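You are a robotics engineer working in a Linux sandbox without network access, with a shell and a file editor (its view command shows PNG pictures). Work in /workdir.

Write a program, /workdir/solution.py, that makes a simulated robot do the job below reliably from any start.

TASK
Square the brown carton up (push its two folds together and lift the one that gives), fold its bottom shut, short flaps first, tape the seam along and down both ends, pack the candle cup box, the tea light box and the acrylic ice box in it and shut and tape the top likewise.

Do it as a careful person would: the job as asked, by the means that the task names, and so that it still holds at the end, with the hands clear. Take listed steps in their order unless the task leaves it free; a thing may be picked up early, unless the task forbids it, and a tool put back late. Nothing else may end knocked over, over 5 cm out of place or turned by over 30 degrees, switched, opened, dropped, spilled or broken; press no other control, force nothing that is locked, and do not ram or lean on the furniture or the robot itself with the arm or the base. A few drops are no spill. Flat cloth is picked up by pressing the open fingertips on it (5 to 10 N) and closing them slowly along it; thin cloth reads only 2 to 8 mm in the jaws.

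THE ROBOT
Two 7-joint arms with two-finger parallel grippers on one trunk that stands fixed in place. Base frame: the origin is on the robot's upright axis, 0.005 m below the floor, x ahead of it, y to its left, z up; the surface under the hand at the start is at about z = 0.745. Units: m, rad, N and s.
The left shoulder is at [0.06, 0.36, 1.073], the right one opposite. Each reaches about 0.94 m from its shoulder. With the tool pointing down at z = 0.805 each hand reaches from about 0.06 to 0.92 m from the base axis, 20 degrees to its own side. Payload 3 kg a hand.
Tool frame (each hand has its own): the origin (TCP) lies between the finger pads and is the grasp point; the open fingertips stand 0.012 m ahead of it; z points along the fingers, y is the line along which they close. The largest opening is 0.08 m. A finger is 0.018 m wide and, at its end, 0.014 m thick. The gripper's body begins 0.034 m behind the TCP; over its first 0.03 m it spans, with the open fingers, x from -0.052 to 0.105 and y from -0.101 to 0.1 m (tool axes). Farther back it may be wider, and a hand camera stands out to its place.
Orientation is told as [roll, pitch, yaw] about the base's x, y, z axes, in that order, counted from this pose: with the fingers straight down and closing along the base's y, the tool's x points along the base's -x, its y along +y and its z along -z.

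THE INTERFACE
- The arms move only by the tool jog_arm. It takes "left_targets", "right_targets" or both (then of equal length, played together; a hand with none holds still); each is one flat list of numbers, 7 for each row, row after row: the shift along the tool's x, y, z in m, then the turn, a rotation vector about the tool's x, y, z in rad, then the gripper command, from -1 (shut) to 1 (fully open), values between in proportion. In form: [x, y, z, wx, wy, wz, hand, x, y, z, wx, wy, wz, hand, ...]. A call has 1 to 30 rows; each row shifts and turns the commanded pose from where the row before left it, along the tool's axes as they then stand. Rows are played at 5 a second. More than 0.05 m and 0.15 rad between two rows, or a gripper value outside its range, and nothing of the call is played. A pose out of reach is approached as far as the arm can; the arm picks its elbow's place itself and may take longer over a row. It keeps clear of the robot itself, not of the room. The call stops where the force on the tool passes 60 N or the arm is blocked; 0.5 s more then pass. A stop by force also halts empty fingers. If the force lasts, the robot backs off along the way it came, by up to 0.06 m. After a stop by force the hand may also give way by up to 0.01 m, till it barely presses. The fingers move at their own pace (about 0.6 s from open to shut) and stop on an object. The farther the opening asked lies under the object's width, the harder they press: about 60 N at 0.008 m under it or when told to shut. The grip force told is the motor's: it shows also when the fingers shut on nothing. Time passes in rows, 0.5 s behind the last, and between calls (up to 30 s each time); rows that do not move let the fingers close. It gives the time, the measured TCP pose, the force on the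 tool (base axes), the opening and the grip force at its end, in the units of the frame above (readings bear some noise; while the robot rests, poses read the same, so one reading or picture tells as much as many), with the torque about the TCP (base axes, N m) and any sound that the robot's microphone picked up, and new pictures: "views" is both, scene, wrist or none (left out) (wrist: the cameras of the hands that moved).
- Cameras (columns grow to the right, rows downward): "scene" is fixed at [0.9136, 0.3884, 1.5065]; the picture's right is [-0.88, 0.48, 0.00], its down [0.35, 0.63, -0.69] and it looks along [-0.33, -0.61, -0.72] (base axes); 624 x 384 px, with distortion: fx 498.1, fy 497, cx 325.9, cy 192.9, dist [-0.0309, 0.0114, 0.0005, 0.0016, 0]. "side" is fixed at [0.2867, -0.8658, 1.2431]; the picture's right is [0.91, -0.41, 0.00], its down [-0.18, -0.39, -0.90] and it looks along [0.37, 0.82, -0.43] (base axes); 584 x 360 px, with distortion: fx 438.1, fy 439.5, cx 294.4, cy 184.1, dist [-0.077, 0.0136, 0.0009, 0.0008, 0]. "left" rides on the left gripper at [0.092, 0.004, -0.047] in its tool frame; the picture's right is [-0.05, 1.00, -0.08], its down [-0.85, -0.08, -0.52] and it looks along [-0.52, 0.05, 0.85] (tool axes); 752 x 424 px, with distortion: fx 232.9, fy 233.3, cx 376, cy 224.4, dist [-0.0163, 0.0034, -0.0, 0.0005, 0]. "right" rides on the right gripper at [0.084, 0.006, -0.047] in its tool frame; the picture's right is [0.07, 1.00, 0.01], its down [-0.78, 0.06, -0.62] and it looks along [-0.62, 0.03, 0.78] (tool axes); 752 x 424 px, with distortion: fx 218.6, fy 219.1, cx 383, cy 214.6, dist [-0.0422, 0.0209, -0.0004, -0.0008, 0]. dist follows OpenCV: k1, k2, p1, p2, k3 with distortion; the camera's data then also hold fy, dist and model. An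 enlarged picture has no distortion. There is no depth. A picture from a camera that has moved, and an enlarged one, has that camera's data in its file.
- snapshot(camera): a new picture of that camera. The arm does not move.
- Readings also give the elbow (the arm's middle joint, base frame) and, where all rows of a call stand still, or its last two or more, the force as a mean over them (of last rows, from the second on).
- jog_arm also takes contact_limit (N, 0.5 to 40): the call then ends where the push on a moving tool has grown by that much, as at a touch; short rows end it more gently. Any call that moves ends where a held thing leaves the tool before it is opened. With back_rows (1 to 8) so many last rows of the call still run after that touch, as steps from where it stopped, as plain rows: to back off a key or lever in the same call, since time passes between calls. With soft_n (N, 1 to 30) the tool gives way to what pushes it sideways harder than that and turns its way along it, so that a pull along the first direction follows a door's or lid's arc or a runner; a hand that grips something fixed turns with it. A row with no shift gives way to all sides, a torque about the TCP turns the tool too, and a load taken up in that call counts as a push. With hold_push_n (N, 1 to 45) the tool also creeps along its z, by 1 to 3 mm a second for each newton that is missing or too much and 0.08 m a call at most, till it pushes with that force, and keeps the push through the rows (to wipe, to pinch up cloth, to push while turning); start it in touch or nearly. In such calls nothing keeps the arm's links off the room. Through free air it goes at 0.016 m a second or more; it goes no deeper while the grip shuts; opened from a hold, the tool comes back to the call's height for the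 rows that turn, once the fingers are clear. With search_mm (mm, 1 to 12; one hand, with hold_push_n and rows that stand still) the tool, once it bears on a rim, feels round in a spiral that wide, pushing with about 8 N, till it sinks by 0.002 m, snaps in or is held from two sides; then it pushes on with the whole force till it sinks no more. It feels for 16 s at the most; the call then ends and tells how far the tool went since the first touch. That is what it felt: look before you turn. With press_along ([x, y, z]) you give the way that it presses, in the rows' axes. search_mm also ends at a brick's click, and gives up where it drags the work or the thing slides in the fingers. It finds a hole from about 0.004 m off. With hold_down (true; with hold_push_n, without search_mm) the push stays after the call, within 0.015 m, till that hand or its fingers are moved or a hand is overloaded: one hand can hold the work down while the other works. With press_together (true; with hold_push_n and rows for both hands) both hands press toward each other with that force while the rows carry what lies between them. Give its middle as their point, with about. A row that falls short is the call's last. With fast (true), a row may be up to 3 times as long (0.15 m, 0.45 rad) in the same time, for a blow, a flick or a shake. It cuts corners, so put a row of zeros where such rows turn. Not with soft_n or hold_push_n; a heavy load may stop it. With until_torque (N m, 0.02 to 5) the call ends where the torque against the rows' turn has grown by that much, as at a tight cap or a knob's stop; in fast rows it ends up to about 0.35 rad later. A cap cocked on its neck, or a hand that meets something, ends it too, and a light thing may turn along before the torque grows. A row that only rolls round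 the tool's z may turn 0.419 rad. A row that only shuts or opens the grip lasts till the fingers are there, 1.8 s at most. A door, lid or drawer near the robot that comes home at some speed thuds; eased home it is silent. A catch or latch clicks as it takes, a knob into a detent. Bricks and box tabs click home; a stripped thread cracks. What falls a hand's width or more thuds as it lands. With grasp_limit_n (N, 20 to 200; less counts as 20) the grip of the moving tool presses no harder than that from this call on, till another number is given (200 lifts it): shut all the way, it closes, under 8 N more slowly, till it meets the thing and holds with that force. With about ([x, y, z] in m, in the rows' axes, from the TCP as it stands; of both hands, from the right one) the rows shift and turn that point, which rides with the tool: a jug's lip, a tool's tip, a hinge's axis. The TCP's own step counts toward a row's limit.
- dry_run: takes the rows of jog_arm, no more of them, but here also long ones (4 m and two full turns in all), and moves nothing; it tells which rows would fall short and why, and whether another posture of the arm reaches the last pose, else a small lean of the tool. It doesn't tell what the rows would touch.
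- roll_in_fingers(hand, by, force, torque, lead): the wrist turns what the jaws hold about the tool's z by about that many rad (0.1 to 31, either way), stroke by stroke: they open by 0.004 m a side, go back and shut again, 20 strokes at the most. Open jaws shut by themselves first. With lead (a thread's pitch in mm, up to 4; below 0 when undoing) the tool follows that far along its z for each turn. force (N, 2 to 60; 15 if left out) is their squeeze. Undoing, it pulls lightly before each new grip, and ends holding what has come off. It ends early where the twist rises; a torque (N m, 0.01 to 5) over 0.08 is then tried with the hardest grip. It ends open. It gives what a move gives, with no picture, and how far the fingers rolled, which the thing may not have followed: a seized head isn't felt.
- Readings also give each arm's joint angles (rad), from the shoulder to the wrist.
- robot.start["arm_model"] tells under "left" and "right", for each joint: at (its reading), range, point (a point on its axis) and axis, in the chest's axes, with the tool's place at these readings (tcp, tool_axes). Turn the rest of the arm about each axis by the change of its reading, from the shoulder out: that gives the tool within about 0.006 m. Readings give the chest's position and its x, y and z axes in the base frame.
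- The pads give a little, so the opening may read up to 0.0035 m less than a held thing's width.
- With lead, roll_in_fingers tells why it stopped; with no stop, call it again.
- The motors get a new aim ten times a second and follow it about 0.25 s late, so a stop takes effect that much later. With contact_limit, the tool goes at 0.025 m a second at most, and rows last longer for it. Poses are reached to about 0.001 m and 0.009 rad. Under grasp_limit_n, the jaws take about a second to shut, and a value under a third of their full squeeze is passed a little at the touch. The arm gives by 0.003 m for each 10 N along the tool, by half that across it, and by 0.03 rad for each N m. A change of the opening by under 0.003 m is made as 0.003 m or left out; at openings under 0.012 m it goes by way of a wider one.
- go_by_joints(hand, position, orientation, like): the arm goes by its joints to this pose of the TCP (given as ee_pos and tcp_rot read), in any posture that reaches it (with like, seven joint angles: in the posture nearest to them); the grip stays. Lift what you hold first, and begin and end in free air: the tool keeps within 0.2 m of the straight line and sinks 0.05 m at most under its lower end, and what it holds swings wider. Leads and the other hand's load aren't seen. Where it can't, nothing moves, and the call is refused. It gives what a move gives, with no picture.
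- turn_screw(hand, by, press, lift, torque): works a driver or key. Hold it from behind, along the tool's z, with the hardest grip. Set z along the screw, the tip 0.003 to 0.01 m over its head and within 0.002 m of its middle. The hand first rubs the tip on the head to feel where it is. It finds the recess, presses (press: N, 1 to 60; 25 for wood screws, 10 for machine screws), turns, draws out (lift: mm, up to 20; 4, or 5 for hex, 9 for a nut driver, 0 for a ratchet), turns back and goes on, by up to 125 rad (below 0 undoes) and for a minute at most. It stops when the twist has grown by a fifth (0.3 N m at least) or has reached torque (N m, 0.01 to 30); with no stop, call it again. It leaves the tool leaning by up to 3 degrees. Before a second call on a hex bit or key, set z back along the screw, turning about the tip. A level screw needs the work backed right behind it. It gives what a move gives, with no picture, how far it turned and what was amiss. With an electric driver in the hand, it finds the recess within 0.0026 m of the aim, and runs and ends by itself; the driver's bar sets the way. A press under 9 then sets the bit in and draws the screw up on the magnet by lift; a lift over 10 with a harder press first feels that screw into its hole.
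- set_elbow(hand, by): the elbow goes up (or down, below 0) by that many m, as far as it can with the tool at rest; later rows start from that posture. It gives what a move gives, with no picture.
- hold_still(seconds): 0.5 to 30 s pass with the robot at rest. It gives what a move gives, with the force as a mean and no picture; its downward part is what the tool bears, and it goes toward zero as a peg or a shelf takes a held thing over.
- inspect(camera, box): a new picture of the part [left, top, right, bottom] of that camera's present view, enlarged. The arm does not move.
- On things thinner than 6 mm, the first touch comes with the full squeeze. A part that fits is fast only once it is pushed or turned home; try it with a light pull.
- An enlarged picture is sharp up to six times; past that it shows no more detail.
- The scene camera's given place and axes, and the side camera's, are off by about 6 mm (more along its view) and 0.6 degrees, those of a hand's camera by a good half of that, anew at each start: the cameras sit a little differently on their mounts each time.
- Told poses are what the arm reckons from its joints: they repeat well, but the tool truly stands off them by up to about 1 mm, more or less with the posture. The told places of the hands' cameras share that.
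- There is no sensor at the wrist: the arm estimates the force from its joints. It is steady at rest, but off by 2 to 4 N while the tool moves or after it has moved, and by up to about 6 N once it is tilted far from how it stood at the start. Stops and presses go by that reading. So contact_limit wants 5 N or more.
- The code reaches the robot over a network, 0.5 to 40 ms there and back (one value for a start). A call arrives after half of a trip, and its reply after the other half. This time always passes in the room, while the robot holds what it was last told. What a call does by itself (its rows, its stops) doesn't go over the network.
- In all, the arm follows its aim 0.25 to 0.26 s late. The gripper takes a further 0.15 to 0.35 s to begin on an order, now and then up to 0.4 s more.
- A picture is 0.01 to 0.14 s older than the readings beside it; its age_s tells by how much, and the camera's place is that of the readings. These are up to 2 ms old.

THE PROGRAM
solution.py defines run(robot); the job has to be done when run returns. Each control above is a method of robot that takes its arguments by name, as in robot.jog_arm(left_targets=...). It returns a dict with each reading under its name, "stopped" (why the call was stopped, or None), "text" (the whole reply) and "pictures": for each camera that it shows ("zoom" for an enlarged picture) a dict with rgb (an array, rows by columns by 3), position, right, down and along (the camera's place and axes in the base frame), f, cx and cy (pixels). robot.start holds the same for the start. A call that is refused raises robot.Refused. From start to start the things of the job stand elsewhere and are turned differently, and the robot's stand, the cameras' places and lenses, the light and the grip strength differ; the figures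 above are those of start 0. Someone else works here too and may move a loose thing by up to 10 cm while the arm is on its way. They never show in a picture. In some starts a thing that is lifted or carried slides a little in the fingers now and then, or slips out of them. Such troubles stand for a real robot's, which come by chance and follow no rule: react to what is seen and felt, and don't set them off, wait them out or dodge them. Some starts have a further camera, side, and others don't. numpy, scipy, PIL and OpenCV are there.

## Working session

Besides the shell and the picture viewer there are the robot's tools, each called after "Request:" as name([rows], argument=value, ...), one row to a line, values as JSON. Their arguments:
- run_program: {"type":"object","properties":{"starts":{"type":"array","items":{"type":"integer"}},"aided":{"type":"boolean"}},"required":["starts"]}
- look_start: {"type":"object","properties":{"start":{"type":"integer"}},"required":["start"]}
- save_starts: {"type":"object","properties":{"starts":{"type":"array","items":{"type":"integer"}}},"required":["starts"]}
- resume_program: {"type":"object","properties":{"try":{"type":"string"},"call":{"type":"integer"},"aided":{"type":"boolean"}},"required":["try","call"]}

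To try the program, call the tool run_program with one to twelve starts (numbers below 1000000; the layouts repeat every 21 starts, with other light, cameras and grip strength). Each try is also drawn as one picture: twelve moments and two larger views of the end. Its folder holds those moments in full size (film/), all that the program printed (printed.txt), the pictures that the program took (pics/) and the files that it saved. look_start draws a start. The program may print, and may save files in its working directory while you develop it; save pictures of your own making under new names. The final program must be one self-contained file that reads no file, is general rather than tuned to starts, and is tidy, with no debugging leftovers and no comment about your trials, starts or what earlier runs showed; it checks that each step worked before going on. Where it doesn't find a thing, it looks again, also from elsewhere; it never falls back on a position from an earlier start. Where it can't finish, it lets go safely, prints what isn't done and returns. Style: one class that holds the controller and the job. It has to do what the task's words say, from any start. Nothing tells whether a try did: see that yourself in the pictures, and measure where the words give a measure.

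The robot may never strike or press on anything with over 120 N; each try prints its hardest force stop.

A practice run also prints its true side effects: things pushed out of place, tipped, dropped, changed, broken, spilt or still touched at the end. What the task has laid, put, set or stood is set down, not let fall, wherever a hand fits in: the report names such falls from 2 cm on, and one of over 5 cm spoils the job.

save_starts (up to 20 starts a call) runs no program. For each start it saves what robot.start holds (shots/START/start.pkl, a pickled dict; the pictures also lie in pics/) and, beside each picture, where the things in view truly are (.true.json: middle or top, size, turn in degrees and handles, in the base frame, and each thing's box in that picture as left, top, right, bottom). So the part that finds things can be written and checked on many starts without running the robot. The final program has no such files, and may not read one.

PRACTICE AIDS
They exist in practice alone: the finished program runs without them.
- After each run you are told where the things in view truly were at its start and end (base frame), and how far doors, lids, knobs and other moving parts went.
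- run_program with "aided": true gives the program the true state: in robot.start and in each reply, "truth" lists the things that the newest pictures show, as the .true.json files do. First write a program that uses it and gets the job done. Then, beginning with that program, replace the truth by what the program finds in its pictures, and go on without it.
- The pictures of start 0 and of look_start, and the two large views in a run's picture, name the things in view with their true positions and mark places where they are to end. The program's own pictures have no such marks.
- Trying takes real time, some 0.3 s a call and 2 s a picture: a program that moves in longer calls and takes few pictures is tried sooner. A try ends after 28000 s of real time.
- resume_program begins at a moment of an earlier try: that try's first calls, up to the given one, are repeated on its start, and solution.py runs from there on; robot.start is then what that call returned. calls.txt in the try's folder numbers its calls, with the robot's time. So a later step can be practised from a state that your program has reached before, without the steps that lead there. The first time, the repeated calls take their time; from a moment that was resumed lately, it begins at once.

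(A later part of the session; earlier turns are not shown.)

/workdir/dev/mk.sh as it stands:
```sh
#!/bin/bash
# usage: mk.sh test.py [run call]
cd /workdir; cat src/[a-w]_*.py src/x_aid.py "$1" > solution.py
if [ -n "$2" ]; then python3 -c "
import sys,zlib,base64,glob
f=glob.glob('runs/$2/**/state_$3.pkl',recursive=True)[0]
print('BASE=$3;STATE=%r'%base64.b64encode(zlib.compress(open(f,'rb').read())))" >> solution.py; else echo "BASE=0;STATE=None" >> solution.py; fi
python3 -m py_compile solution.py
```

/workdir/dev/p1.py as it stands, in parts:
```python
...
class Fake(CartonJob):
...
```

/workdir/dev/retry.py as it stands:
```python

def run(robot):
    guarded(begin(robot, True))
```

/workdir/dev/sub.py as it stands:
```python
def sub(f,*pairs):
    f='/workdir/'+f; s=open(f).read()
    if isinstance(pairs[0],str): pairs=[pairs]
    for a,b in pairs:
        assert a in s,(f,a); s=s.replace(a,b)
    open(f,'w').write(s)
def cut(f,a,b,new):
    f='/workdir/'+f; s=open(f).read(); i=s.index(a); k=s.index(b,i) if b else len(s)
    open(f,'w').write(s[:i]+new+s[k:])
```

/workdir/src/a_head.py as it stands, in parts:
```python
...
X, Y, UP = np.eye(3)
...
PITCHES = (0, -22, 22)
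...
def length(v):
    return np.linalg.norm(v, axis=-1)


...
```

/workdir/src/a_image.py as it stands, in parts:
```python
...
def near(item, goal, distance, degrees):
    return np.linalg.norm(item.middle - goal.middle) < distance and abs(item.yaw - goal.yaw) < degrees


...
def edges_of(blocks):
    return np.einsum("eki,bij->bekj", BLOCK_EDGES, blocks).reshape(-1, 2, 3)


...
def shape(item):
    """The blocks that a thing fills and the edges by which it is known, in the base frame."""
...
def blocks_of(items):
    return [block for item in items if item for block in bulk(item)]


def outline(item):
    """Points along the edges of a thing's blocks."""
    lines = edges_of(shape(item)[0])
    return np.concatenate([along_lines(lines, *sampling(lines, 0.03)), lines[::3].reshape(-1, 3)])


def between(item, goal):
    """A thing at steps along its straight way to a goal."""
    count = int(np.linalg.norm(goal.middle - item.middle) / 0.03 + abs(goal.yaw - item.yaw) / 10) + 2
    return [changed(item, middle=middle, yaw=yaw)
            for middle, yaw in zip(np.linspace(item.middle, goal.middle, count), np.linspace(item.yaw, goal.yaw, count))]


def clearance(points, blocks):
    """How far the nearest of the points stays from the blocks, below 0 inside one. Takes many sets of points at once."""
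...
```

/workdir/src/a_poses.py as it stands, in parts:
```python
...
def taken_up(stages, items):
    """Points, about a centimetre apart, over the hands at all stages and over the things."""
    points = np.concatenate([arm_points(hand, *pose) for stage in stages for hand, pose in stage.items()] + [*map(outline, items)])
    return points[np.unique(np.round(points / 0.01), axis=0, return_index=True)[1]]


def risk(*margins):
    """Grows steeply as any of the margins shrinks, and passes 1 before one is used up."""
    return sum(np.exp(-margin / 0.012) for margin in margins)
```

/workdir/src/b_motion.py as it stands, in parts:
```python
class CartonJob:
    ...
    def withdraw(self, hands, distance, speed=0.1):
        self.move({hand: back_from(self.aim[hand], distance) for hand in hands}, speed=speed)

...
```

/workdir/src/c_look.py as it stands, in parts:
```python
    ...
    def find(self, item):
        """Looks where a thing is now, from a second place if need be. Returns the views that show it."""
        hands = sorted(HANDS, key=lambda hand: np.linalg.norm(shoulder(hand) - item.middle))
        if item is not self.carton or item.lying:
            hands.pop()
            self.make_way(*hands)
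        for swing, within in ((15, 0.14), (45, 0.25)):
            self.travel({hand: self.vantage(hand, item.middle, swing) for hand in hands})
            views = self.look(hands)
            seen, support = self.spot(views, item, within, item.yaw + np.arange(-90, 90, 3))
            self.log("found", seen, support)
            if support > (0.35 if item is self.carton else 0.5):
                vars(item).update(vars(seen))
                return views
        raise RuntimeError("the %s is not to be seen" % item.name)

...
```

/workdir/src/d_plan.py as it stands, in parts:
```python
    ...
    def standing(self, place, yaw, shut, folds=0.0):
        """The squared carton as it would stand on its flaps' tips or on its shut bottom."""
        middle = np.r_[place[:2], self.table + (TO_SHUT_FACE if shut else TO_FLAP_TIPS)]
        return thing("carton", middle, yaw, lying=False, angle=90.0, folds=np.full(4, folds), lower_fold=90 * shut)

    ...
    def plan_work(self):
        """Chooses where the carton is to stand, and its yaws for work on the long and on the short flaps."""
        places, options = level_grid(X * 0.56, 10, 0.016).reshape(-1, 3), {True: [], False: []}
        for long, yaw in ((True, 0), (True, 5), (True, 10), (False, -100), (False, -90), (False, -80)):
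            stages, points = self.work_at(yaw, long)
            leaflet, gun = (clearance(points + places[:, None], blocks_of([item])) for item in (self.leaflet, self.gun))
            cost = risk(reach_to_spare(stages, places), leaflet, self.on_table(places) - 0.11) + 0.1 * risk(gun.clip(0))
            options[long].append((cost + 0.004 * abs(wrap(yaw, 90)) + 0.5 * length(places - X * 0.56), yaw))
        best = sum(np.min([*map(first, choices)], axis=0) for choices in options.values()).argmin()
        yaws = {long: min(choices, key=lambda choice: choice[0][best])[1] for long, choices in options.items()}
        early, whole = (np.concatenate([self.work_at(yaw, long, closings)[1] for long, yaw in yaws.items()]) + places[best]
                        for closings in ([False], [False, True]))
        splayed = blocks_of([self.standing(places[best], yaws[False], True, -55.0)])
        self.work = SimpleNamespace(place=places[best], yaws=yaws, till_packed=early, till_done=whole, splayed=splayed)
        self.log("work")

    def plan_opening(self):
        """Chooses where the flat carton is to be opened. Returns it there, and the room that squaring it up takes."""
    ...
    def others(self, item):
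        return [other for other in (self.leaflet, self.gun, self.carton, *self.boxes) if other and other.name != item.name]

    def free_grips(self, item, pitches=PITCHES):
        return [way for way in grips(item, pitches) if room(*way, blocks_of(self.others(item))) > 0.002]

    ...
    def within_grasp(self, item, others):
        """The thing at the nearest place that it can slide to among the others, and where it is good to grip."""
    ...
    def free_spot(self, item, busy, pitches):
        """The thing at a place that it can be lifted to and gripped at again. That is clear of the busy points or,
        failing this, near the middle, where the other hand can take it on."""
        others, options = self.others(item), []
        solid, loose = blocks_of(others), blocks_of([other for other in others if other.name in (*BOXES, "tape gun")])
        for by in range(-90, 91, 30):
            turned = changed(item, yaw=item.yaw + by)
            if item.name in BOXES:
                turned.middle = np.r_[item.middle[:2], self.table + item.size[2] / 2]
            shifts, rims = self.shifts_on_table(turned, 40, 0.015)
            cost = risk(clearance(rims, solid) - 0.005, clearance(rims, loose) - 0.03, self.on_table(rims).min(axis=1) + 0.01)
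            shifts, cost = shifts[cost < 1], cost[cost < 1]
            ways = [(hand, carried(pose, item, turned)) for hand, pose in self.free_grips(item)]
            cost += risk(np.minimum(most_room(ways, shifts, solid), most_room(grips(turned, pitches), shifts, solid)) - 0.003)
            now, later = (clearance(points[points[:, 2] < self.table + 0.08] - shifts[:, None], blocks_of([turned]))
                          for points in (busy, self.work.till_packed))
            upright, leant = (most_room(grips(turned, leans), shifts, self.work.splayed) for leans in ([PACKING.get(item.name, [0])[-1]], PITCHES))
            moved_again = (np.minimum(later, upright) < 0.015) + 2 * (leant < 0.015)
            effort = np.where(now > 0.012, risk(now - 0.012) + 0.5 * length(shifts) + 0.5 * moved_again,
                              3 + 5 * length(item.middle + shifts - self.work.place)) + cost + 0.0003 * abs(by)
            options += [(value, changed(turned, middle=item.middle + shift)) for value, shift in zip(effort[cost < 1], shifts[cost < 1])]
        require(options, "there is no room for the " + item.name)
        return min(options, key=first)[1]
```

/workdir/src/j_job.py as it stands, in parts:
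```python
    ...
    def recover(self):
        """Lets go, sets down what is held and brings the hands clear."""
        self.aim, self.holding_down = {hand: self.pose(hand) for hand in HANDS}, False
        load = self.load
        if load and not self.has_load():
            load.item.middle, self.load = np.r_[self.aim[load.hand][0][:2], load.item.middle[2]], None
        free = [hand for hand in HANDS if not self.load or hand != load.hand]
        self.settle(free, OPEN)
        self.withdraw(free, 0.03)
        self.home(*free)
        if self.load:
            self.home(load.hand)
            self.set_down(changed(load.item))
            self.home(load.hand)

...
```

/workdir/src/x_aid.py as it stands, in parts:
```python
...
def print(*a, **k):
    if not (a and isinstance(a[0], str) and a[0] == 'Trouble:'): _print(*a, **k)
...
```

View /workdir/tmp/a.png

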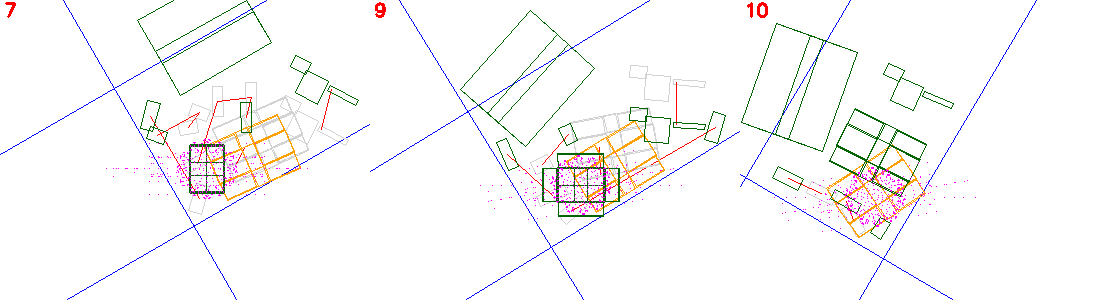

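```bash
cd /workdir && cat > tmp/e.py <<'EOF'
import sys; sys.path.insert(0,'dev')
from sub import *
sub('src/d_plan.py',("""        splayed = blocks_of([self.standing(places[best], yaws[False], True, -55.0)])
""","""        packing = [self.standing(places[best], yaws[False], True, -55.0), self.within_grasp(self.gun, [self.leaflet]), self.leaflet]
"""),("splayed=splayed","packing=blocks_of(packing)"),("self.work.splayed","self.work.packing"),
("""        return min(options, key=first)[1]
""","""        waiting = [box for box in self.boxes if box is not item and clearance(busy, blocks_of([box])) < 0.012]
        return leaving_room(sorted(options, key=first)[:1500], len(waiting))
"""))
sub('src/e_handle.py',"self.work.splayed","self.work.packing")
sub('src/a_poses.py',"def risk(",'''def leaving_room(options, count):
    """Of the options, (effort, thing at a place), the one that is easiest together with so many more apart from it."""
    efforts, places = np.array([effort for effort, _ in options]), np.array([item.middle for _, item in options])
    apart = free = length(places[:, None] - places) > 0.12
    total = 1.01 * efforts
    for _ in range(count):
        further = np.where(free, efforts, 9)
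        total, free = total + further.min(axis=1), free & apart[further.argmin(axis=1)]
    return options[total.argmin()][1]


def risk(''')
EOF
python3 tmp/e.py; OMP_NUM_THREADS=1 timeout 570 python3 dev/p1.py 7 9 10 2>&1 | cut -c1-300
```

```text
9 [ 0.56 -0.14] [10, -90]  [] can(0.77 -0.70 132) tea(0.65 0.14 23) car(slide)(0.60 -0.22 -59) | tea(0.82 -0.16 23) acr(0.69 0.15 145) tap(slide)(0.80 -0.53 86) | | tap(slide)(0.97 -0.53 86) 20s
7 [ 0.62 -0.13] [0, -90]  [] can(0.87 0.14 195) tea(0.71 0.07 211) car(slide)(0.64 -0.25 -67) | tea(0.91 -0.31 181) acr(0.80 0.01 11) tap(slide)(0.78 -0.59 62) | can(0.84 0.11 195) tea(slide)(0.83 -0.29 181) acr(slide)(0.83 0.13 11) acr(0.79 0.10 41) | tap(slide)(0.94 -0.63 62) 24s
10 [0.51 0.16] [10, -90]  [] can(0.63 0.46 33) tea(0.57 0.58 59) acr(0.33 0.14 148) car(slide)(0.57 0.10 124) | !!the acrylic ice box cannot be got at 15s
```

```bash
cd /workdir && cat > tmp/q.py <<'EOF'
import sys; K=int(sys.argv[1]); sys.argv=sys.argv[:1]
__name__='x'
exec(open('dev/p1.py').read())
j=Fake(K); j.plan_work(); j.work.flat,busy=j.plan_opening()
busy = np.concatenate([busy, taken_up([], between(j.gun, j.within_grasp(j.gun, [j.leaflet])))])
ims=[]; px=lambda P:(int((0.8-P[1])/0.003),int((1.15-P[0])/0.003))
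def leaving_room(options,count):
    im=np.full((320,420,3),255,np.uint8)
    for n,o in j.table_edges: cv2.line(im,px(n*o+np.cross(UP,n)*2),px(n*o-np.cross(UP,n)*2),(255,0,0))
    for i in j.others(j.carton)+[j.carton]:
        for a,b in edges_of(shape(i)[0]): cv2.line(im,px(a),px(b),(150,150,150))
    for p in busy[busy[:,2]<j.table+0.06]: cv2.circle(im,px(p),0,(255,0,255))
    for e,i in options[::-1]:
        if e<3: cv2.circle(im,px(i.middle),2,(0,170,0) if e<0.6 else (0,200,255) if e<1.5 else (0,0,255),-1)
    ims.append(im)
for b in j.boxes: print(b.name,{h for h,_ in j.free_grips(b)}); j.free_spot(b,busy,PITCHES)
cv2.imwrite('tmp/a.png',np.hstack(ims))
EOF
OMP_NUM_THREADS=1 python3 tmp/q.py 10
```

```text
candle cup box {'left'}
tea light box {'right', 'left'}
acrylic ice box {'right', 'left'}
```

View /workdir/tmp/a.png

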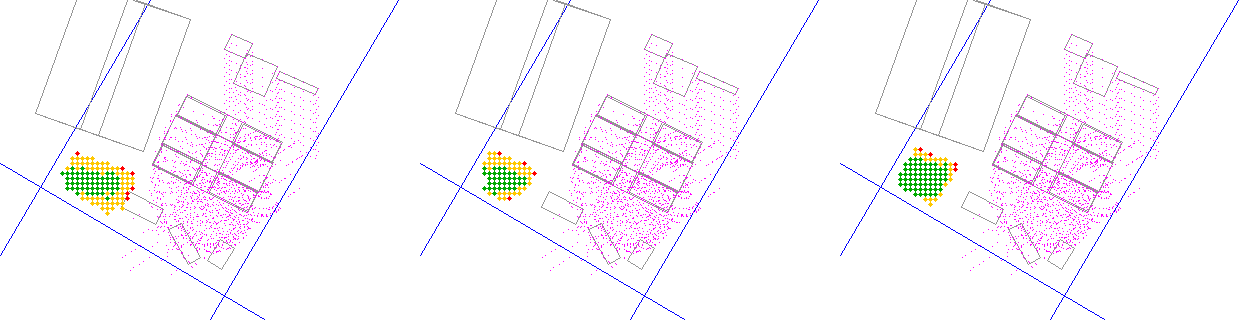

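```bash
cd /workdir && cat > tmp/e.py <<'EOF'
import sys; sys.path.insert(0,'dev')
from sub import *
sub('src/d_plan.py',"""leaving_room(sorted(options, key=first)[:1500], len(waiting))""","""leaving_room([option for option in options if option[0] < 3] or [min(options, key=first)], len(waiting))""")
cut('src/a_poses.py',"    efforts, places =","    total =",'''    options = sorted(options, key=first)[::len(options) // 700 + 1]
    efforts, rims = np.array([effort for effort, _ in options]), np.array([outline(item) for _, item in options])
    apart = free = np.array([clearance(rims, blocks_of([item])) > 0.042 for _, item in options])
''')
EOF
python3 tmp/e.py; OMP_NUM_THREADS=1 timeout 570 python3 dev/p1.py 2>&1 | cut -c1-300 | sort -n
```

```text
                    ~~~~^^^^^^^^^^^^^^^
           ~~~~~~~~~~~~~~~~~~~~~~~~~~~~~~~~~~~~~~~~~~~~~~~~~~~~~~~^^
    ims=Pool(2).map(one,[int(a) for a in sys.argv[1:]] or range(21),1)
    j.make_room_to_open(); j.lay_out(); j.txt+=' |'; j.carton=changed(j.work.flat,angle=35.); j.make_room_to_tape(); j.carton=j.standing(j.work.place,j.work.yaws[True],False,50.); j.txt+='' if j.free_grips(j.gun) else ' NOGUN'; j.carton=j.standing(j.work.place,j.work.yaws[False],True,-55.); j.txt+='
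    raise self._value
    result = (True, func(*args, **kwds))
    return list(map(*args))
    return self._map_async(func, iterable, mapstar, chunksize).get()
    ~~~~~~~~~~~~~~~~~~~^^
  File "/workdir/dev/p1.py", line 17, in one
  File "/workdir/dev/p1.py", line 32, in <module>
  File "<string>", line 1100, in free_spot
  File "<string>", line 1193, in clear_away
  File "<string>", line 1204, in make_room
  File "<string>", line 1209, in make_room_to_open
  File "<string>", line 736, in leaving_room
"""
"""
The above exception was the direct cause of the following exception:
Traceback (most recent call last):
Traceback (most recent call last):
ValueError: setting an array element with a sequence. The requested array has an inhomogeneous shape after 1 dimensions. The detected shape was (205,) + inhomogeneous part.
ValueError: setting an array element with a sequence. The requested array has an inhomogeneous shape after 1 dimensions. The detected shape was (205,) + inhomogeneous part.
multiprocessing.pool.RemoteTraceback: 
```

```bash
cd /workdir && sed -i 's/sampling(lines, 0.03))/sampling(lines, 0.029))/' src/a_image.py && sed -i "s/j.make_room_to_tape(); j.carton=j.standing(j.work.place,j.work.yaws\[True\],False,50.);/j.fetch_gun(); j.carton=j.standing(j.work.place,j.work.yaws[True],False,50.); j.txt+=' |'; j.make_room_to_tape();/" dev/p1.py; OMP_NUM_THREADS=1 timeout 570 python3 dev/p1.py 2>&1 | cut -c1-200 | sort -n | tail -22
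```

```text
0 [ 0.56 -0.02] [0, -90]  [] can tea acr | | | | 21s
1 [ 0.59 -0.03] [0, -90]  [] can tea acr car(slide) | | | acr | 28s
2 [ 0.61 -0.02] [0, -90]  [] can tea acr car(slide) | tap(slide) | acr | acr(slide) | tap(slide) 28s
3 [ 0.56 -0.02] [0, -80]  [] acr can(slide) can tea car(slide) | | | | 20s
4 [ 0.58 -0.03] [0, -90]  [] can tea acr car(slide) | tap(slide) | acr | tea | tap(slide) 31s
5 [ 0.59 -0.02] [0, -80]  [] can acr car(slide) | tap(slide) | tea | | tap(slide) 23s
6 [ 0.56 -0.02] [0, -80]  [] can tea car(slide) | tap(slide) | acr | | tap(slide) 22s
7 [ 0.62 -0.13] [0, -90]  [] can tea car(slide) | tap(slide) | acr(slide) | tea | tap(slide) 16s
8 [0.53 0.  ] [0, -80]  [] can tea car(slide) | tap(slide) | acr | | tap(slide) 19s
9 [ 0.56 -0.14] [10, -90]  [] can tea car(slide) | tap(slide) | tea acr | | tap(slide) 21s
10 [0.51 0.16] [10, -90]  [] can tea acr car(slide) | tap(slide) | | | tap(slide) 19s
11 [0.56 0.  ] [0, -90]  [] can tea acr car(slide) | | | | 22s
12 [ 0.59 -0.03] [0, -90]  [] tea acr car(slide) | tap(slide) | can(slide) | | tap(slide) 21s
13 [ 0.61 -0.02] [0, -90]  [] can tea acr car(slide) | | tap | | tap 39s
14 [0.48 0.06] [10, -90]  [] can tea acr car(slide) | | | | 19s
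15 [ 0.59 -0.06] [0, -90]  [] can tea car(slide) | tap(slide) | tea acr(slide) | acr | tap(slide) 27s
16 [0.61 0.02] [0, -80]  [] can tea acr car(slide) | | | | 22s
17 [0.56 0.02] [0, -90]  [] can tea acr car(slide) | | | | 19s
18 [0.46 0.08] [10, -90]  [] can tea acr car(slide) | | | | 21s
19 [0.51 0.03] [5, -90]  [] can tea car(slide) | | acr(slide) | | 16s
20 [ 0.58 -0.03] [0, -90]  [] can tea acr car(slide) | tap(slide) | | | tap(slide) 24s
```

```bash
cd /workdir && cat > tmp/e.py <<'EOF'
import sys; sys.path.insert(0,'dev')
from sub import *
sub('src/j_job.py',"""        self.withdraw(free, 0.03)
""","""        with suppress(RuntimeError):
            self.withdraw(free, 0.03)
""")
sub('src/c_look.py',"if support > (0.35 if item is self.carton else 0.5):","if support > (0.35 if item is self.carton else 0.5) - 0.08 * near(seen, item, 0.03, 10):")
EOF
python3 tmp/e.py;  dev/mk.sh dev/retry.py && (OMP_NUM_THREADS=1 python3 dev/smoke.py 2>&1 | tail -3 & OMP_NUM_THREADS=1 python3 dev/smoke.py 7 2>&1 | tail -3; wait); dev/mk.sh dev/retry.py
```

```text
The carton is packed, shut and taped.
436 calls
The carton is packed, shut and taped.
454 calls
```

Request:
run_program(starts=[3,6,7,8,9,10,12,15,17], aided=true)

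```text
start 3: the program ran to its end; ended at 658 s after 266 calls; force stops 0; side effects: none; picture: runs/075_start3/film.png
truly, at the start (base frame, m): brown carton middle [0.666, -0.001, 0.737], turned -74.0 degrees; candle cup box middle [0.448, 0.035, 0.756], turned -32.0 degrees; brown carton inside top [0.623, -0.014, 0.806], turned -74.0 degrees; tea light box middle [0.461, 0.11, 0.754], turned -38.0 degrees; acrylic ice box middle [0.575, 0.15, 0.755], turned -140.0 degrees; brown carton back bottom flap middle [0.622, -0.155, 0.746], turned to 0.0 degrees (shut 90.0, open 0.0); brown carton right bottom flap middle [0.634, -0.18, 0.739], turned to -0.0 degrees (shut 90.0, open 0.0); brown carton back wall middle [0.704, -0.131, 0.746], turned to 178.0 degrees (shut 90.0, open 0.0); brown carton right wall middle [0.712, -0.157, 0.739], turned to 2.0 degrees (shut 90.0, open 0.0); brown carton front bottom flap middle [0.584, -0.025, 0.737], turned to 0.0 degrees (shut 90.0, open 0.0); brown carton back top flap middle [0.785, -0.106, 0.746], turned to 0.0 degrees (shut 90.0, open 0.0); brown carton right top flap middle [0.79, -0.134, 0.739], turned to -0.0 degrees (shut 90.0, open 0.0); brown carton left bottom flap middle [0.58, 0.002, 0.743], turned to 0.0 degrees (shut 90.0, open 0.0); brown carton left wall middle [0.658, 0.025, 0.743], turned to 2.0 degrees (shut 90.0, open 0.0); red tape gun middle [0.831, -0.341, 0.764], turned 7.0 degrees; brown carton front top flap middle [0.747, 0.023, 0.737], turned to 0.0 degrees (shut 90.0, open 0.0)
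truly, at the end (base frame, m): brown carton middle [0.502, -0.208, 0.854], turned -122.0 degrees; candle cup box middle [0.845, -0.548, 0.756], turned -32.0 degrees; brown carton inside top [0.561, -0.244, 0.899], turned -122.0 degrees; tea light box middle [0.357, 0.095, 0.754], turned 23.0 degrees; acrylic ice box middle [0.632, 0.314, 0.755], turned -170.0 degrees; brown carton front bottom flap middle [0.526, -0.223, 0.926], turned to 52.8 degrees (shut 90.0, open 0.0); brown carton back bottom flap middle [0.595, -0.271, 0.926], turned to 52.3 degrees (shut 90.0, open 0.0); brown carton left bottom flap middle [0.592, -0.193, 0.902], turned to 88.3 degrees (shut 90.0, open 0.0); brown carton right bottom flap middle [0.528, -0.3, 0.902], turned to 88.3 degrees (shut 90.0, open 0.0); brown carton left wall middle [0.611, -0.164, 0.854], turned to 87.9 degrees (shut 90.0, open 0.0); brown carton back wall middle [0.618, -0.285, 0.854], turned to 92.1 degrees (shut 90.0, open 0.0); brown carton right wall middle [0.509, -0.329, 0.854], turned to 87.9 degrees (shut 90.0, open 0.0); brown carton front top flap middle [0.502, -0.208, 0.769], turned to 0.2 degrees (shut 90.0, open 0.0); brown carton left top flap middle [0.612, -0.164, 0.773], turned to -1.3 degrees (shut 90.0, open 0.0); brown carton right top flap middle [0.509, -0.328, 0.773], turned to 1.0 degrees (shut 90.0, open 0.0); brown carton back top flap middle [0.618, -0.285, 0.769], turned to 0.3 degrees (shut 90.0, open 0.0)
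truly, parts that move: brown carton back bottom flap turns from 90 (shut) to 0 (open) degrees: 0 at the start, -13 to 90.3 on the way, 52.3 at the end; brown carton right bottom flap turns from 90 (shut) to 0 (open) degrees: -0 at the start, -23.7 to 115.3 on the way, 88.3 at the end; brown carton back wall turns from 90 (shut) to 0 (open) degrees: 178 at the start, 45 to 178 on the way, 92.1 at the end; brown carton right wall turns from 90 (shut) to 0 (open) degrees: 2 at the start, 2 to 135 on the way, 87.9 at the end; brown carton front bottom flap turns from 90 (shut) to 0 (open) degrees: 0 at the start, -0.2 to 90.3 on the way, 52.8 at the end; brown carton back top flap turns from 90 (shut) to 0 (open) degrees: 0 at the start, -0.7 to 0.7 on the way, 0.3 at the end; brown carton right top flap turns from 90 (shut) to 0 (open) degrees: -0 at the start, -0 to 1.2 on the way, 1 at the end; brown carton left bottom flap turns from 90 (shut) to 0 (open) degrees: 0 at the start, -25.7 to 115.4 on the way, 88.3 at the end
Stopped (the carton is not to be seen). Not done: taping the bottom, and all that follows it.

start 6: the program ran to its end; ended at 269 s after 104 calls; force stops 0; side effects: none; picture: runs/075_start6/film.png
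truly, at the start (base frame, m): brown carton middle [0.605, -0.138, 0.734], turned -36.0 degrees; candle cup box middle [0.533, 0.09, 0.753], turned 37.0 degrees; brown carton inside top [0.579, -0.174, 0.803], turned -36.0 degrees; tea light box middle [0.478, -0.012, 0.751], turned 136.0 degrees; acrylic ice box middle [0.624, 0.16, 0.752], turned 144.0 degrees; brown carton front bottom flap middle [0.555, -0.206, 0.734], turned to 0.0 degrees (shut 90.0, open 0.0); brown carton left bottom flap middle [0.535, -0.187, 0.741], turned to 0.0 degrees (shut 90.0, open 0.0); brown carton back bottom flap middle [0.664, -0.286, 0.743], turned to 0.0 degrees (shut 90.0, open 0.0); brown carton right bottom flap middle [0.689, -0.299, 0.737], turned to -0.0 degrees (shut 90.0, open 0.0); brown carton left wall middle [0.583, -0.121, 0.741], turned to 2.0 degrees (shut 90.0, open 0.0); brown carton left top flap middle [0.631, -0.056, 0.741], turned to 0.0 degrees (shut 90.0, open 0.0); brown carton back wall middle [0.714, -0.217, 0.743], turned to 178.0 degrees (shut 90.0, open 0.0); brown carton front top flap middle [0.655, -0.069, 0.734], turned to 0.0 degrees (shut 90.0, open 0.0); brown carton right wall middle [0.737, -0.233, 0.737], turned to 2.0 degrees (shut 90.0, open 0.0); leaflet middle [0.9, 0.114, 0.865], turned -67.0 degrees; brown carton back top flap middle [0.765, -0.148, 0.743], turned to 0.0 degrees (shut 90.0, open 0.0)
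truly, at the end (base frame, m): brown carton middle [0.622, -0.118, 0.734], turned -106.0 degrees; candle cup box middle [0.308, -0.014, 0.753], turned -53.0 degrees; brown carton inside top [0.579, -0.105, 0.803], turned -106.0 degrees; tea light box middle [0.69, -0.539, 0.751], turned 106.0 degrees; acrylic ice box middle [0.624, 0.16, 0.752], turned 144.0 degrees; door lever middle [0.778, 0.694, 1.013], turned to -0.0 degrees (shut 0.0, open 40.0); door middle [0.614, 0.932, 0.992], turned to 0.0 degrees (shut 0.0, open 100.0)
truly, parts that move: brown carton front bottom flap turns from 90 (shut) to 0 (open) degrees: 0 at the start, 0 to 0 on the way, 0 at the end; brown carton left bottom flap turns from 90 (shut) to 0 (open) degrees: 0 at the start, 0 to 0 on the way, 0 at the end; brown carton back bottom flap turns from 90 (shut) to 0 (open) degrees: 0 at the start, 0 to 0 on the way, 0 at the end; brown carton right bottom flap turns from 90 (shut) to 0 (open) degrees: -0 at the start, -0 to -0 on the way, 0 at the end; brown carton left wall turns from 90 (shut) to 0 (open) degrees: 2 at the start, 2 to 87 on the way, 33.5 at the end; brown carton left top flap turns from 90 (shut) to 0 (open) degrees: 0 at the start, 0 to 0 on the way, 0 at the end; brown carton back wall turns from 90 (shut) to 0 (open) degrees: 178 at the start, 93 to 178 on the way, 146.5 at the end; brown carton front top flap turns from 90 (shut) to 0 (open) degrees: 0 at the start, 0 to 0 on the way, 0 at the end
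Stopped (the tape gun cannot be got at). Not done: squaring the carton up, and all that follows it.

start 7: the program ran to its end; ended at 320 s after 123 calls; force stops 0; side effects: none; picture: runs/075_start7/film.png
truly, at the start (base frame, m): brown carton middle [0.714, -0.282, 0.748], turned -66.0 degrees; candle cup box middle [0.505, -0.096, 0.767], turned 165.0 degrees; brown carton inside top [0.673, -0.299, 0.817], turned -66.0 degrees; tea light box middle [0.653, -0.095, 0.765], turned -59.0 degrees; acrylic ice box middle [0.788, -0.052, 0.766], turned 101.0 degrees; brown carton front bottom flap middle [0.636, -0.316, 0.748], turned to 0.0 degrees (shut 90.0, open 0.0); brown carton left bottom flap middle [0.628, -0.289, 0.754], turned to 0.0 degrees (shut 90.0, open 0.0); brown carton back bottom flap middle [0.689, -0.439, 0.757], turned to 0.0 degrees (shut 90.0, open 0.0); brown carton right bottom flap middle [0.704, -0.463, 0.751], turned to -0.0 degrees (shut 90.0, open 0.0); brown carton left wall middle [0.703, -0.256, 0.754], turned to 2.0 degrees (shut 90.0, open 0.0); brown carton back wall middle [0.767, -0.405, 0.757], turned to 178.0 degrees (shut 90.0, open 0.0); brown carton right wall middle [0.778, -0.431, 0.751], turned to 2.0 degrees (shut 90.0, open 0.0); brown carton left top flap middle [0.777, -0.224, 0.754], turned to 0.0 degrees (shut 90.0, open 0.0); brown carton front top flap middle [0.792, -0.248, 0.748], turned to 0.0 degrees (shut 90.0, open 0.0); brown carton back top flap middle [0.845, -0.371, 0.757], turned to 0.0 degrees (shut 90.0, open 0.0); brown carton right top flap middle [0.853, -0.398, 0.751], turned to -0.0 degrees (shut 90.0, open 0.0)
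truly, at the end (base frame, m): brown carton middle [0.647, -0.246, 0.748], turned -66.0 degrees; candle cup box middle [0.831, 0.086, 0.767], turned 162.0 degrees; brown carton inside top [0.606, -0.264, 0.817], turned -66.0 degrees; tea light box middle [0.893, -0.17, 0.765], turned 31.0 degrees; acrylic ice box middle [0.788, -0.052, 0.766], turned 101.0 degrees; brown carton back bottom flap middle [0.617, -0.388, 0.819], turned to 0.0 degrees (shut 90.0, open 0.0); brown carton right bottom flap middle [0.635, -0.42, 0.782], turned to -0.0 degrees (shut 90.0, open 0.0); brown carton back wall middle [0.695, -0.353, 0.819], turned to 150.2 degrees (shut 90.0, open 0.0); brown carton right wall middle [0.71, -0.387, 0.782], turned to 29.8 degrees (shut 90.0, open 0.0)
truly, parts that move: brown carton front bottom flap turns from 90 (shut) to 0 (open) degrees: 0 at the start, 0 to 0.1 on the way, 0.1 at the end; brown carton left bottom flap turns from 90 (shut) to 0 (open) degrees: 0 at the start, 0 to 0 on the way, 0 at the end; brown carton back bottom flap turns from 90 (shut) to 0 (open) degrees: 0 at the start, 0 to 0 on the way, 0 at the end; brown carton right bottom flap turns from 90 (shut) to 0 (open) degrees: -0 at the start, -0 to -0 on the way, -0 at the end; brown carton left wall turns from 90 (shut) to 0 (open) degrees: 2 at the start, 2 to 88.3 on the way, 29.8 at the end; brown carton back wall turns from 90 (shut) to 0 (open) degrees: 178 at the start, 91.7 to 178 on the way, 150.2 at the end; brown carton right wall turns from 90 (shut) to 0 (open) degrees: 2 at the start, 2 to 88.3 on the way, 29.8 at the end; brown carton left top flap turns from 90 (shut) to 0 (open) degrees: 0 at the start, 0 to 0 on the way, 0 at the end
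Stopped (the tape gun cannot be got at). Not done: squaring the carton up, and all that follows it.

start 8: the program ran to its end; ended at 282 s after 106 calls; force stops 0; side effects: none; picture: runs/075_start8/film.png
truly, at the start (base frame, m): brown carton middle [0.636, -0.215, 0.737], turned -44.0 degrees; candle cup box middle [0.482, -0.029, 0.756], turned -85.0 degrees; brown carton inside top [0.605, -0.247, 0.806], turned -44.0 degrees; tea light box middle [0.668, 0.028, 0.754], turned 157.0 degrees; acrylic ice box middle [0.658, 0.187, 0.755], turned -68.0 degrees; leaflet middle [0.952, 0.088, 0.867], turned -39.0 degrees; brown carton back bottom flap middle [0.674, -0.37, 0.745], turned to 0.0 degrees (shut 90.0, open 0.0); brown carton front bottom flap middle [0.577, -0.276, 0.737], turned to 0.0 degrees (shut 90.0, open 0.0); brown carton left bottom flap middle [0.56, -0.254, 0.743], turned to 0.0 degrees (shut 90.0, open 0.0); brown carton right bottom flap middle [0.697, -0.386, 0.739], turned to -0.0 degrees (shut 90.0, open 0.0); brown carton left top flap middle [0.673, -0.137, 0.743], turned to 0.0 degrees (shut 90.0, open 0.0); brown carton back wall middle [0.733, -0.309, 0.745], turned to 178.0 degrees (shut 90.0, open 0.0); brown carton left wall middle [0.616, -0.196, 0.743], turned to 2.0 degrees (shut 90.0, open 0.0); brown carton right wall middle [0.753, -0.328, 0.739], turned to 2.0 degrees (shut 90.0, open 0.0); brown carton front top flap middle [0.695, -0.154, 0.737], turned to 0.0 degrees (shut 90.0, open 0.0); brown carton back top flap middle [0.792, -0.247, 0.745], turned to 0.0 degrees (shut 90.0, open 0.0)
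truly, at the end (base frame, m): brown carton middle [0.609, -0.14, 0.737], turned -54.0 degrees; candle cup box middle [0.737, 0.362, 0.756], turned -145.0 degrees; brown carton inside top [0.573, -0.166, 0.806], turned -54.0 degrees; tea light box middle [0.774, -0.077, 0.754], turned 127.0 degrees; acrylic ice box middle [0.658, 0.187, 0.755], turned -68.0 degrees; door lever middle [0.725, 0.751, 1.015], turned to -0.0 degrees (shut 0.0, open 40.0); brown carton back bottom flap middle [0.609, -0.283, 0.81], turned to 0.0 degrees (shut 90.0, open 0.0); door middle [0.523, 0.957, 0.994], turned to 0.0 degrees (shut 0.0, open 100.0)
truly, parts that move: brown carton back bottom flap turns from 90 (shut) to 0 (open) degrees: 0 at the start, 0 to 0 on the way, 0 at the end; brown carton front bottom flap turns from 90 (shut) to 0 (open) degrees: 0 at the start, 0 to 0.1 on the way, 0.1 at the end; brown carton left bottom flap turns from 90 (shut) to 0 (open) degrees: 0 at the start, 0 to 0 on the way, 0 at the end; brown carton right bottom flap turns from 90 (shut) to 0 (open) degrees: -0 at the start, -0 to -0 on the way, -0 at the end; brown carton left top flap turns from 90 (shut) to 0 (open) degrees: 0 at the start, 0 to 0 on the way, 0 at the end; brown carton back wall turns from 90 (shut) to 0 (open) degrees: 178 at the start, 93.2 to 178 on the way, 149 at the end; brown carton left wall turns from 90 (shut) to 0 (open) degrees: 2 at the start, 2 to 86.8 on the way, 31 at the end; brown carton right wall turns from 90 (shut) to 0 (open) degrees: 2 at the start, 2 to 86.8 on the way, 31 at the end
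Stopped (the tape gun cannot be got at). Not done: squaring the carton up, and all that follows it.

start 9: the program ran to its end; ended at 265 s after 103 calls; force stops 0; side effects: none; picture: runs/075_start9/film.png
truly, at the start (base frame, m): brown carton middle [0.708, -0.217, 0.737], turned -78.0 degrees; candle cup box middle [0.46, -0.111, 0.756], turned 132.0 degrees; brown carton inside top [0.665, -0.226, 0.806], turned -78.0 degrees; tea light box middle [0.517, -0.03, 0.754], turned -67.0 degrees; acrylic ice box middle [0.641, 0.012, 0.755], turned -65.0 degrees; brown carton front bottom flap middle [0.625, -0.234, 0.737], turned to 0.0 degrees (shut 90.0, open 0.0); brown carton back bottom flap middle [0.652, -0.366, 0.745], turned to 0.0 degrees (shut 90.0, open 0.0); brown carton left bottom flap middle [0.623, -0.206, 0.743], turned to 0.0 degrees (shut 90.0, open 0.0); brown carton right bottom flap middle [0.661, -0.392, 0.739], turned to -0.0 degrees (shut 90.0, open 0.0); leaflet middle [0.935, 0.012, 0.868], turned -41.0 degrees; brown carton left wall middle [0.703, -0.19, 0.743], turned to 2.0 degrees (shut 90.0, open 0.0); brown carton back wall middle [0.735, -0.349, 0.745], turned to 178.0 degrees (shut 90.0, open 0.0); brown carton right wall middle [0.741, -0.376, 0.739], turned to 2.0 degrees (shut 90.0, open 0.0); brown carton left top flap middle [0.782, -0.173, 0.743], turned to 0.0 degrees (shut 90.0, open 0.0)
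truly, at the end (base frame, m): brown carton middle [0.607, -0.223, 0.737], turned -59.0 degrees; candle cup box middle [0.776, -0.696, 0.756], turned 132.0 degrees; brown carton inside top [0.568, -0.246, 0.806], turned -59.0 degrees; tea light box middle [0.627, 0.128, 0.754], turned -158.0 degrees; acrylic ice box middle [0.641, 0.012, 0.755], turned -65.0 degrees; brown carton back bottom flap middle [0.595, -0.37, 0.803], turned to 0.0 degrees (shut 90.0, open 0.0); brown carton right bottom flap middle [0.617, -0.399, 0.768], turned to -0.0 degrees (shut 90.0, open 0.0); brown carton back wall middle [0.668, -0.326, 0.803], turned to 152.4 degrees (shut 90.0, open 0.0)
truly, parts that move: brown carton front bottom flap turns from 90 (shut) to 0 (open) degrees: 0 at the start, 0 to 0.1 on the way, 0.1 at the end; brown carton back bottom flap turns from 90 (shut) to 0 (open) degrees: 0 at the start, 0 to 0 on the way, 0 at the end; brown carton left bottom flap turns from 90 (shut) to 0 (open) degrees: 0 at the start, 0 to 0 on the way, 0 at the end; brown carton right bottom flap turns from 90 (shut) to 0 (open) degrees: -0 at the start, -0 to -0 on the way, -0 at the end; brown carton left wall turns from 90 (shut) to 0 (open) degrees: 2 at the start, 2 to 87.3 on the way, 27.6 at the end; brown carton back wall turns from 90 (shut) to 0 (open) degrees: 178 at the start, 92.7 to 178 on the way, 152.4 at the end; brown carton right wall turns from 90 (shut) to 0 (open) degrees: 2 at the start, 2 to 87.3 on the way, 27.6 at the end; brown carton left top flap turns from 90 (shut) to 0 (open) degrees: 0 at the start, 0 to 0 on the way, 0 at the end
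Stopped (the tape gun cannot be got at). Not done: squaring the carton up, and all that follows it.

start 10: the program ran to its end; ended at 1293 s after 521 calls; force stops 0; side effects: none; picture: runs/075_start10/film.png
truly, at the start (base frame, m): brown carton middle [0.656, 0.088, 0.733], turned 64.0 degrees; candle cup box middle [0.524, 0.375, 0.752], turned -117.0 degrees; brown carton inside top [0.696, 0.068, 0.802], turned 64.0 degrees; tea light box middle [0.417, 0.244, 0.75], turned -151.0 degrees; acrylic ice box middle [0.386, 0.137, 0.751], turned -33.0 degrees; brown carton back top flap middle [0.639, 0.247, 0.742], turned to 0.0 degrees (shut 90.0, open 0.0); brown carton back wall middle [0.716, 0.209, 0.742], turned to 178.0 degrees (shut 90.0, open 0.0); brown carton left wall middle [0.644, 0.063, 0.739], turned to 2.0 degrees (shut 90.0, open 0.0); brown carton left top flap middle [0.571, 0.099, 0.739], turned to 0.0 degrees (shut 90.0, open 0.0); brown carton left bottom flap middle [0.717, 0.027, 0.739], turned to 0.0 degrees (shut 90.0, open 0.0); brown carton front top flap middle [0.58, 0.125, 0.733], turned to 0.0 degrees (shut 90.0, open 0.0); brown carton front bottom flap middle [0.733, 0.05, 0.733], turned to 0.0 degrees (shut 90.0, open 0.0); brown carton right bottom flap middle [0.801, 0.198, 0.735], turned to -0.0 degrees (shut 90.0, open 0.0); leaflet middle [0.924, 0.389, 0.864], turned -19.0 degrees; brown carton back bottom flap middle [0.792, 0.172, 0.742], turned to 0.0 degrees (shut 90.0, open 0.0)
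truly, at the end (base frame, m): brown carton middle [0.5, 0.228, 0.784], turned 10.0 degrees; brown carton front top flap middle [0.505, 0.194, 0.834], turned to 90.1 degrees (shut 90.0, open 0.0); brown carton left top flap middle [0.451, 0.15, 0.831], turned to 89.7 degrees (shut 90.0, open 0.0); brown carton right top flap middle [0.574, 0.17, 0.831], turned to 89.7 degrees (shut 90.0, open 0.0); door lever middle [0.469, 0.965, 1.012], turned to -0.0 degrees (shut 0.0, open 40.0)
truly, parts that move: brown carton back top flap turns from 90 (shut) to 0 (open) degrees: 0 at the start, -53.9 to 90.3 on the way, 90.1 at the end; brown carton back wall turns from 90 (shut) to 0 (open) degrees: 178 at the start, 45.2 to 178 on the way, 91.3 at the end; brown carton left wall turns from 90 (shut) to 0 (open) degrees: 2 at the start, 2 to 134.8 on the way, 88.7 at the end; brown carton left top flap turns from 90 (shut) to 0 (open) degrees: 0 at the start, -54 to 91.1 on the way, 89.7 at the end; brown carton left bottom flap turns from 90 (shut) to 0 (open) degrees: 0 at the start, -24 to 115.3 on the way, 89.7 at the end; brown carton front top flap turns from 90 (shut) to 0 (open) degrees: 0 at the start, -54.1 to 90.1 on the way, 90.1 at the end; brown carton front bottom flap turns from 90 (shut) to 0 (open) degrees: 0 at the start, -3 to 90.4 on the way, 90 at the end; brown carton right bottom flap turns from 90 (shut) to 0 (open) degrees: -0 at the start, -24.3 to 116.6 on the way, 89.7 at the end
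The carton is packed, shut and taped.

start 12: the program ran to its end; ended at 878 s after 359 calls; force stops 1, the hardest at 66 N; side effects: none; picture: runs/075_start12/film.png
truly, at the start (base frame, m): brown carton middle [0.694, -0.22, 0.746], turned -44.0 degrees; candle cup box middle [0.433, -0.109, 0.765], turned 149.0 degrees; brown carton inside top [0.663, -0.252, 0.815], turned -44.0 degrees; tea light box middle [0.492, 0.027, 0.763], turned 38.0 degrees; acrylic ice box middle [0.564, -0.039, 0.764], turned -26.0 degrees; brown carton left bottom flap middle [0.618, -0.259, 0.752], turned to 0.0 degrees (shut 90.0, open 0.0); brown carton front bottom flap middle [0.635, -0.281, 0.746], turned to 0.0 degrees (shut 90.0, open 0.0); brown carton left wall middle [0.674, -0.201, 0.752], turned to 2.0 degrees (shut 90.0, open 0.0); brown carton left top flap middle [0.731, -0.143, 0.752], turned to 0.0 degrees (shut 90.0, open 0.0); brown carton back bottom flap middle [0.731, -0.375, 0.755], turned to 0.0 degrees (shut 90.0, open 0.0); brown carton front top flap middle [0.754, -0.159, 0.746], turned to 0.0 degrees (shut 90.0, open 0.0)
truly, at the end (base frame, m): brown carton middle [0.658, 0.078, 0.863], turned -178.0 degrees; candle cup box middle [0.366, -0.06, 0.765], turned 148.0 degrees; brown carton inside top [0.66, 0.009, 0.908], turned -178.0 degrees; tea light box middle [0.784, -0.16, 0.763], turned 98.0 degrees; acrylic ice box middle [0.743, 0.231, 0.764], turned 34.0 degrees; door middle [0.647, 0.879, 1.003], turned to 0.0 degrees (shut 0.0, open 100.0)
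truly, parts that move: brown carton left bottom flap turns from 90 (shut) to 0 (open) degrees: 0 at the start, -25.1 to 115.4 on the way, 87 at the end; brown carton front bottom flap turns from 90 (shut) to 0 (open) degrees: 0 at the start, -0.4 to 90.3 on the way, 52.4 at the end; brown carton left wall turns from 90 (shut) to 0 (open) degrees: 2 at the start, 2 to 134.4 on the way, 89.7 at the end; brown carton left top flap turns from 90 (shut) to 0 (open) degrees: 0 at the start, -1.6 to 0 on the way, -1.2 at the end; brown carton back bottom flap turns from 90 (shut) to 0 (open) degrees: 0 at the start, -12.6 to 90.4 on the way, 52.4 at the end; brown carton front top flap turns from 90 (shut) to 0 (open) degrees: 0 at the start, 0 to 3.3 on the way, 0.7 at the end; brown carton back wall turns from 90 (shut) to 0 (open) degrees: 178 at the start, 45.6 to 178 on the way, 90.3 at the end; brown carton right bottom flap turns from 90 (shut) to 0 (open) degrees: -0 at the start, -23.8 to 115.9 on the way, 87 at the end
Stopped (a pose was out of reach). Not done: taping the bottom, and all that follows it.

start 15: the program ran to its end; ended at 358 s after 136 calls; force stops 0; side effects: order lights broken; picture: runs/075_start15/film.png
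truly, at the start (base frame, m): brown carton middle [0.671, -0.304, 0.746], turned -30.0 degrees; candle cup box middle [0.533, -0.148, 0.765], turned 15.0 degrees; brown carton inside top [0.649, -0.342, 0.815], turned -30.0 degrees; tea light box middle [0.604, 0.04, 0.763], turned -58.0 degrees; acrylic ice box middle [0.772, -0.041, 0.764], turned 49.0 degrees; brown carton left bottom flap middle [0.607, -0.36, 0.752], turned to 0.0 degrees (shut 90.0, open 0.0); brown carton front bottom flap middle [0.629, -0.377, 0.746], turned to 0.0 degrees (shut 90.0, open 0.0); brown carton left wall middle [0.647, -0.29, 0.752], turned to 2.0 degrees (shut 90.0, open 0.0); brown carton back bottom flap middle [0.746, -0.445, 0.755], turned to 0.0 degrees (shut 90.0, open 0.0)
truly, at the end (base frame, m): brown carton middle [0.575, -0.139, 0.746], turned -49.0 degrees; candle cup box middle [0.803, -0.628, 0.765], turned -15.0 degrees; brown carton inside top [0.541, -0.169, 0.815], turned -49.0 degrees; tea light box middle [0.753, 0.208, 0.763], turned -148.0 degrees; acrylic ice box middle [0.772, -0.041, 0.764], turned 49.0 degrees; door middle [0.687, 0.851, 1.003], turned to 0.0 degrees (shut 0.0, open 100.0); door lever middle [0.852, 0.614, 1.025], turned to -0.0 degrees (shut 0.0, open 40.0); brown carton back bottom flap middle [0.589, -0.285, 0.814], turned to 0.0 degrees (shut 90.0, open 0.0); brown carton right bottom flap middle [0.616, -0.31, 0.778], turned to -0.0 degrees (shut 90.0, open 0.0)
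truly, parts that move: brown carton left bottom flap turns from 90 (shut) to 0 (open) degrees: 0 at the start, 0 to 0 on the way, 0 at the end; brown carton front bottom flap turns from 90 (shut) to 0 (open) degrees: 0 at the start, 0 to 0 on the way, 0 at the end; brown carton left wall turns from 90 (shut) to 0 (open) degrees: 2 at the start, 2 to 87.2 on the way, 28.2 at the end; brown carton back bottom flap turns from 90 (shut) to 0 (open) degrees: 0 at the start, 0 to 0 on the way, 0 at the end; brown carton back wall turns from 90 (shut) to 0 (open) degrees: 178 at the start, 92.8 to 178 on the way, 151.8 at the end; brown carton left top flap turns from 90 (shut) to 0 (open) degrees: 0 at the start, 0 to 0 on the way, 0 at the end; brown carton back top flap turns from 90 (shut) to 0 (open) degrees: 0 at the start, 0 to 0 on the way, 0 at the end; brown carton front top flap turns from 90 (shut) to 0 (open) degrees: 0 at the start, 0 to 0 on the way, 0 at the end
Stopped (a pose was out of reach). Not done: squaring the carton up, and all that follows it.

start 17: the program ran to its end; ended at 1263 s after 516 calls; force stops 1, the hardest at 60 N; side effects: none; picture: runs/075_start17/film.png
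truly, at the start (base frame, m): candle cup box middle [0.588, 0.131, 0.752], turned -18.0 degrees; brown carton inside top [0.522, -0.129, 0.802], turned -156.0 degrees; tea light box middle [0.403, 0.076, 0.75], turned 114.0 degrees; acrylic ice box middle [0.646, 0.025, 0.751], turned 23.0 degrees; brown carton left top flap middle [0.598, -0.233, 0.739], turned to 0.0 degrees (shut 90.0, open 0.0); brown carton front top flap middle [0.574, -0.247, 0.732], turned to 0.0 degrees (shut 90.0, open 0.0); brown carton back top flap middle [0.451, -0.302, 0.741], turned to 0.0 degrees (shut 90.0, open 0.0); brown carton left wall middle [0.565, -0.158, 0.739], turned to 2.0 degrees (shut 90.0, open 0.0); brown carton right top flap middle [0.424, -0.309, 0.735], turned to -0.0 degrees (shut 90.0, open 0.0); brown carton back wall middle [0.416, -0.224, 0.741], turned to 178.0 degrees (shut 90.0, open 0.0); red tape gun middle [0.491, -0.492, 0.76], turned 54.0 degrees; brown carton right wall middle [0.391, -0.235, 0.735], turned to 2.0 degrees (shut 90.0, open 0.0); brown carton left bottom flap middle [0.532, -0.084, 0.739], turned to 0.0 degrees (shut 90.0, open 0.0); brown carton front bottom flap middle [0.506, -0.092, 0.732], turned to 0.0 degrees (shut 90.0, open 0.0); leaflet middle [0.832, -0.343, 0.863], turned -99.0 degrees; brown carton back bottom flap middle [0.382, -0.146, 0.741], turned to 0.0 degrees (shut 90.0, open 0.0)
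truly, at the end (base frame, m): brown carton middle [0.565, 0.085, 0.783], turned 1.0 degrees; red tape gun middle [0.495, -0.486, 0.76], turned 55.0 degrees
truly, parts that move: brown carton left top flap turns from 90 (shut) to 0 (open) degrees: 0 at the start, -58.7 to 90.4 on the way, 89.8 at the end; brown carton front top flap turns from 90 (shut) to 0 (open) degrees: 0 at the start, -54.2 to 90.2 on the way, 90.2 at the end; brown carton back top flap turns from 90 (shut) to 0 (open) degrees: 0 at the start, -53.9 to 90.3 on the way, 90 at the end; brown carton left wall turns from 90 (shut) to 0 (open) degrees: 2 at the start, 2 to 135 on the way, 88.4 at the end; brown carton right top flap turns from 90 (shut) to 0 (open) degrees: -0 at the start, -53.8 to 92.5 on the way, 89.8 at the end; brown carton back wall turns from 90 (shut) to 0 (open) degrees: 178 at the start, 45 to 178 on the way, 91.6 at the end; brown carton right wall turns from 90 (shut) to 0 (open) degrees: 2 at the start, 2 to 135 on the way, 88.4 at the end; brown carton left bottom flap turns from 90 (shut) to 0 (open) degrees: 0 at the start, -24.3 to 113.7 on the way, 89.6 at the end
The carton is packed, shut and taped.
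```

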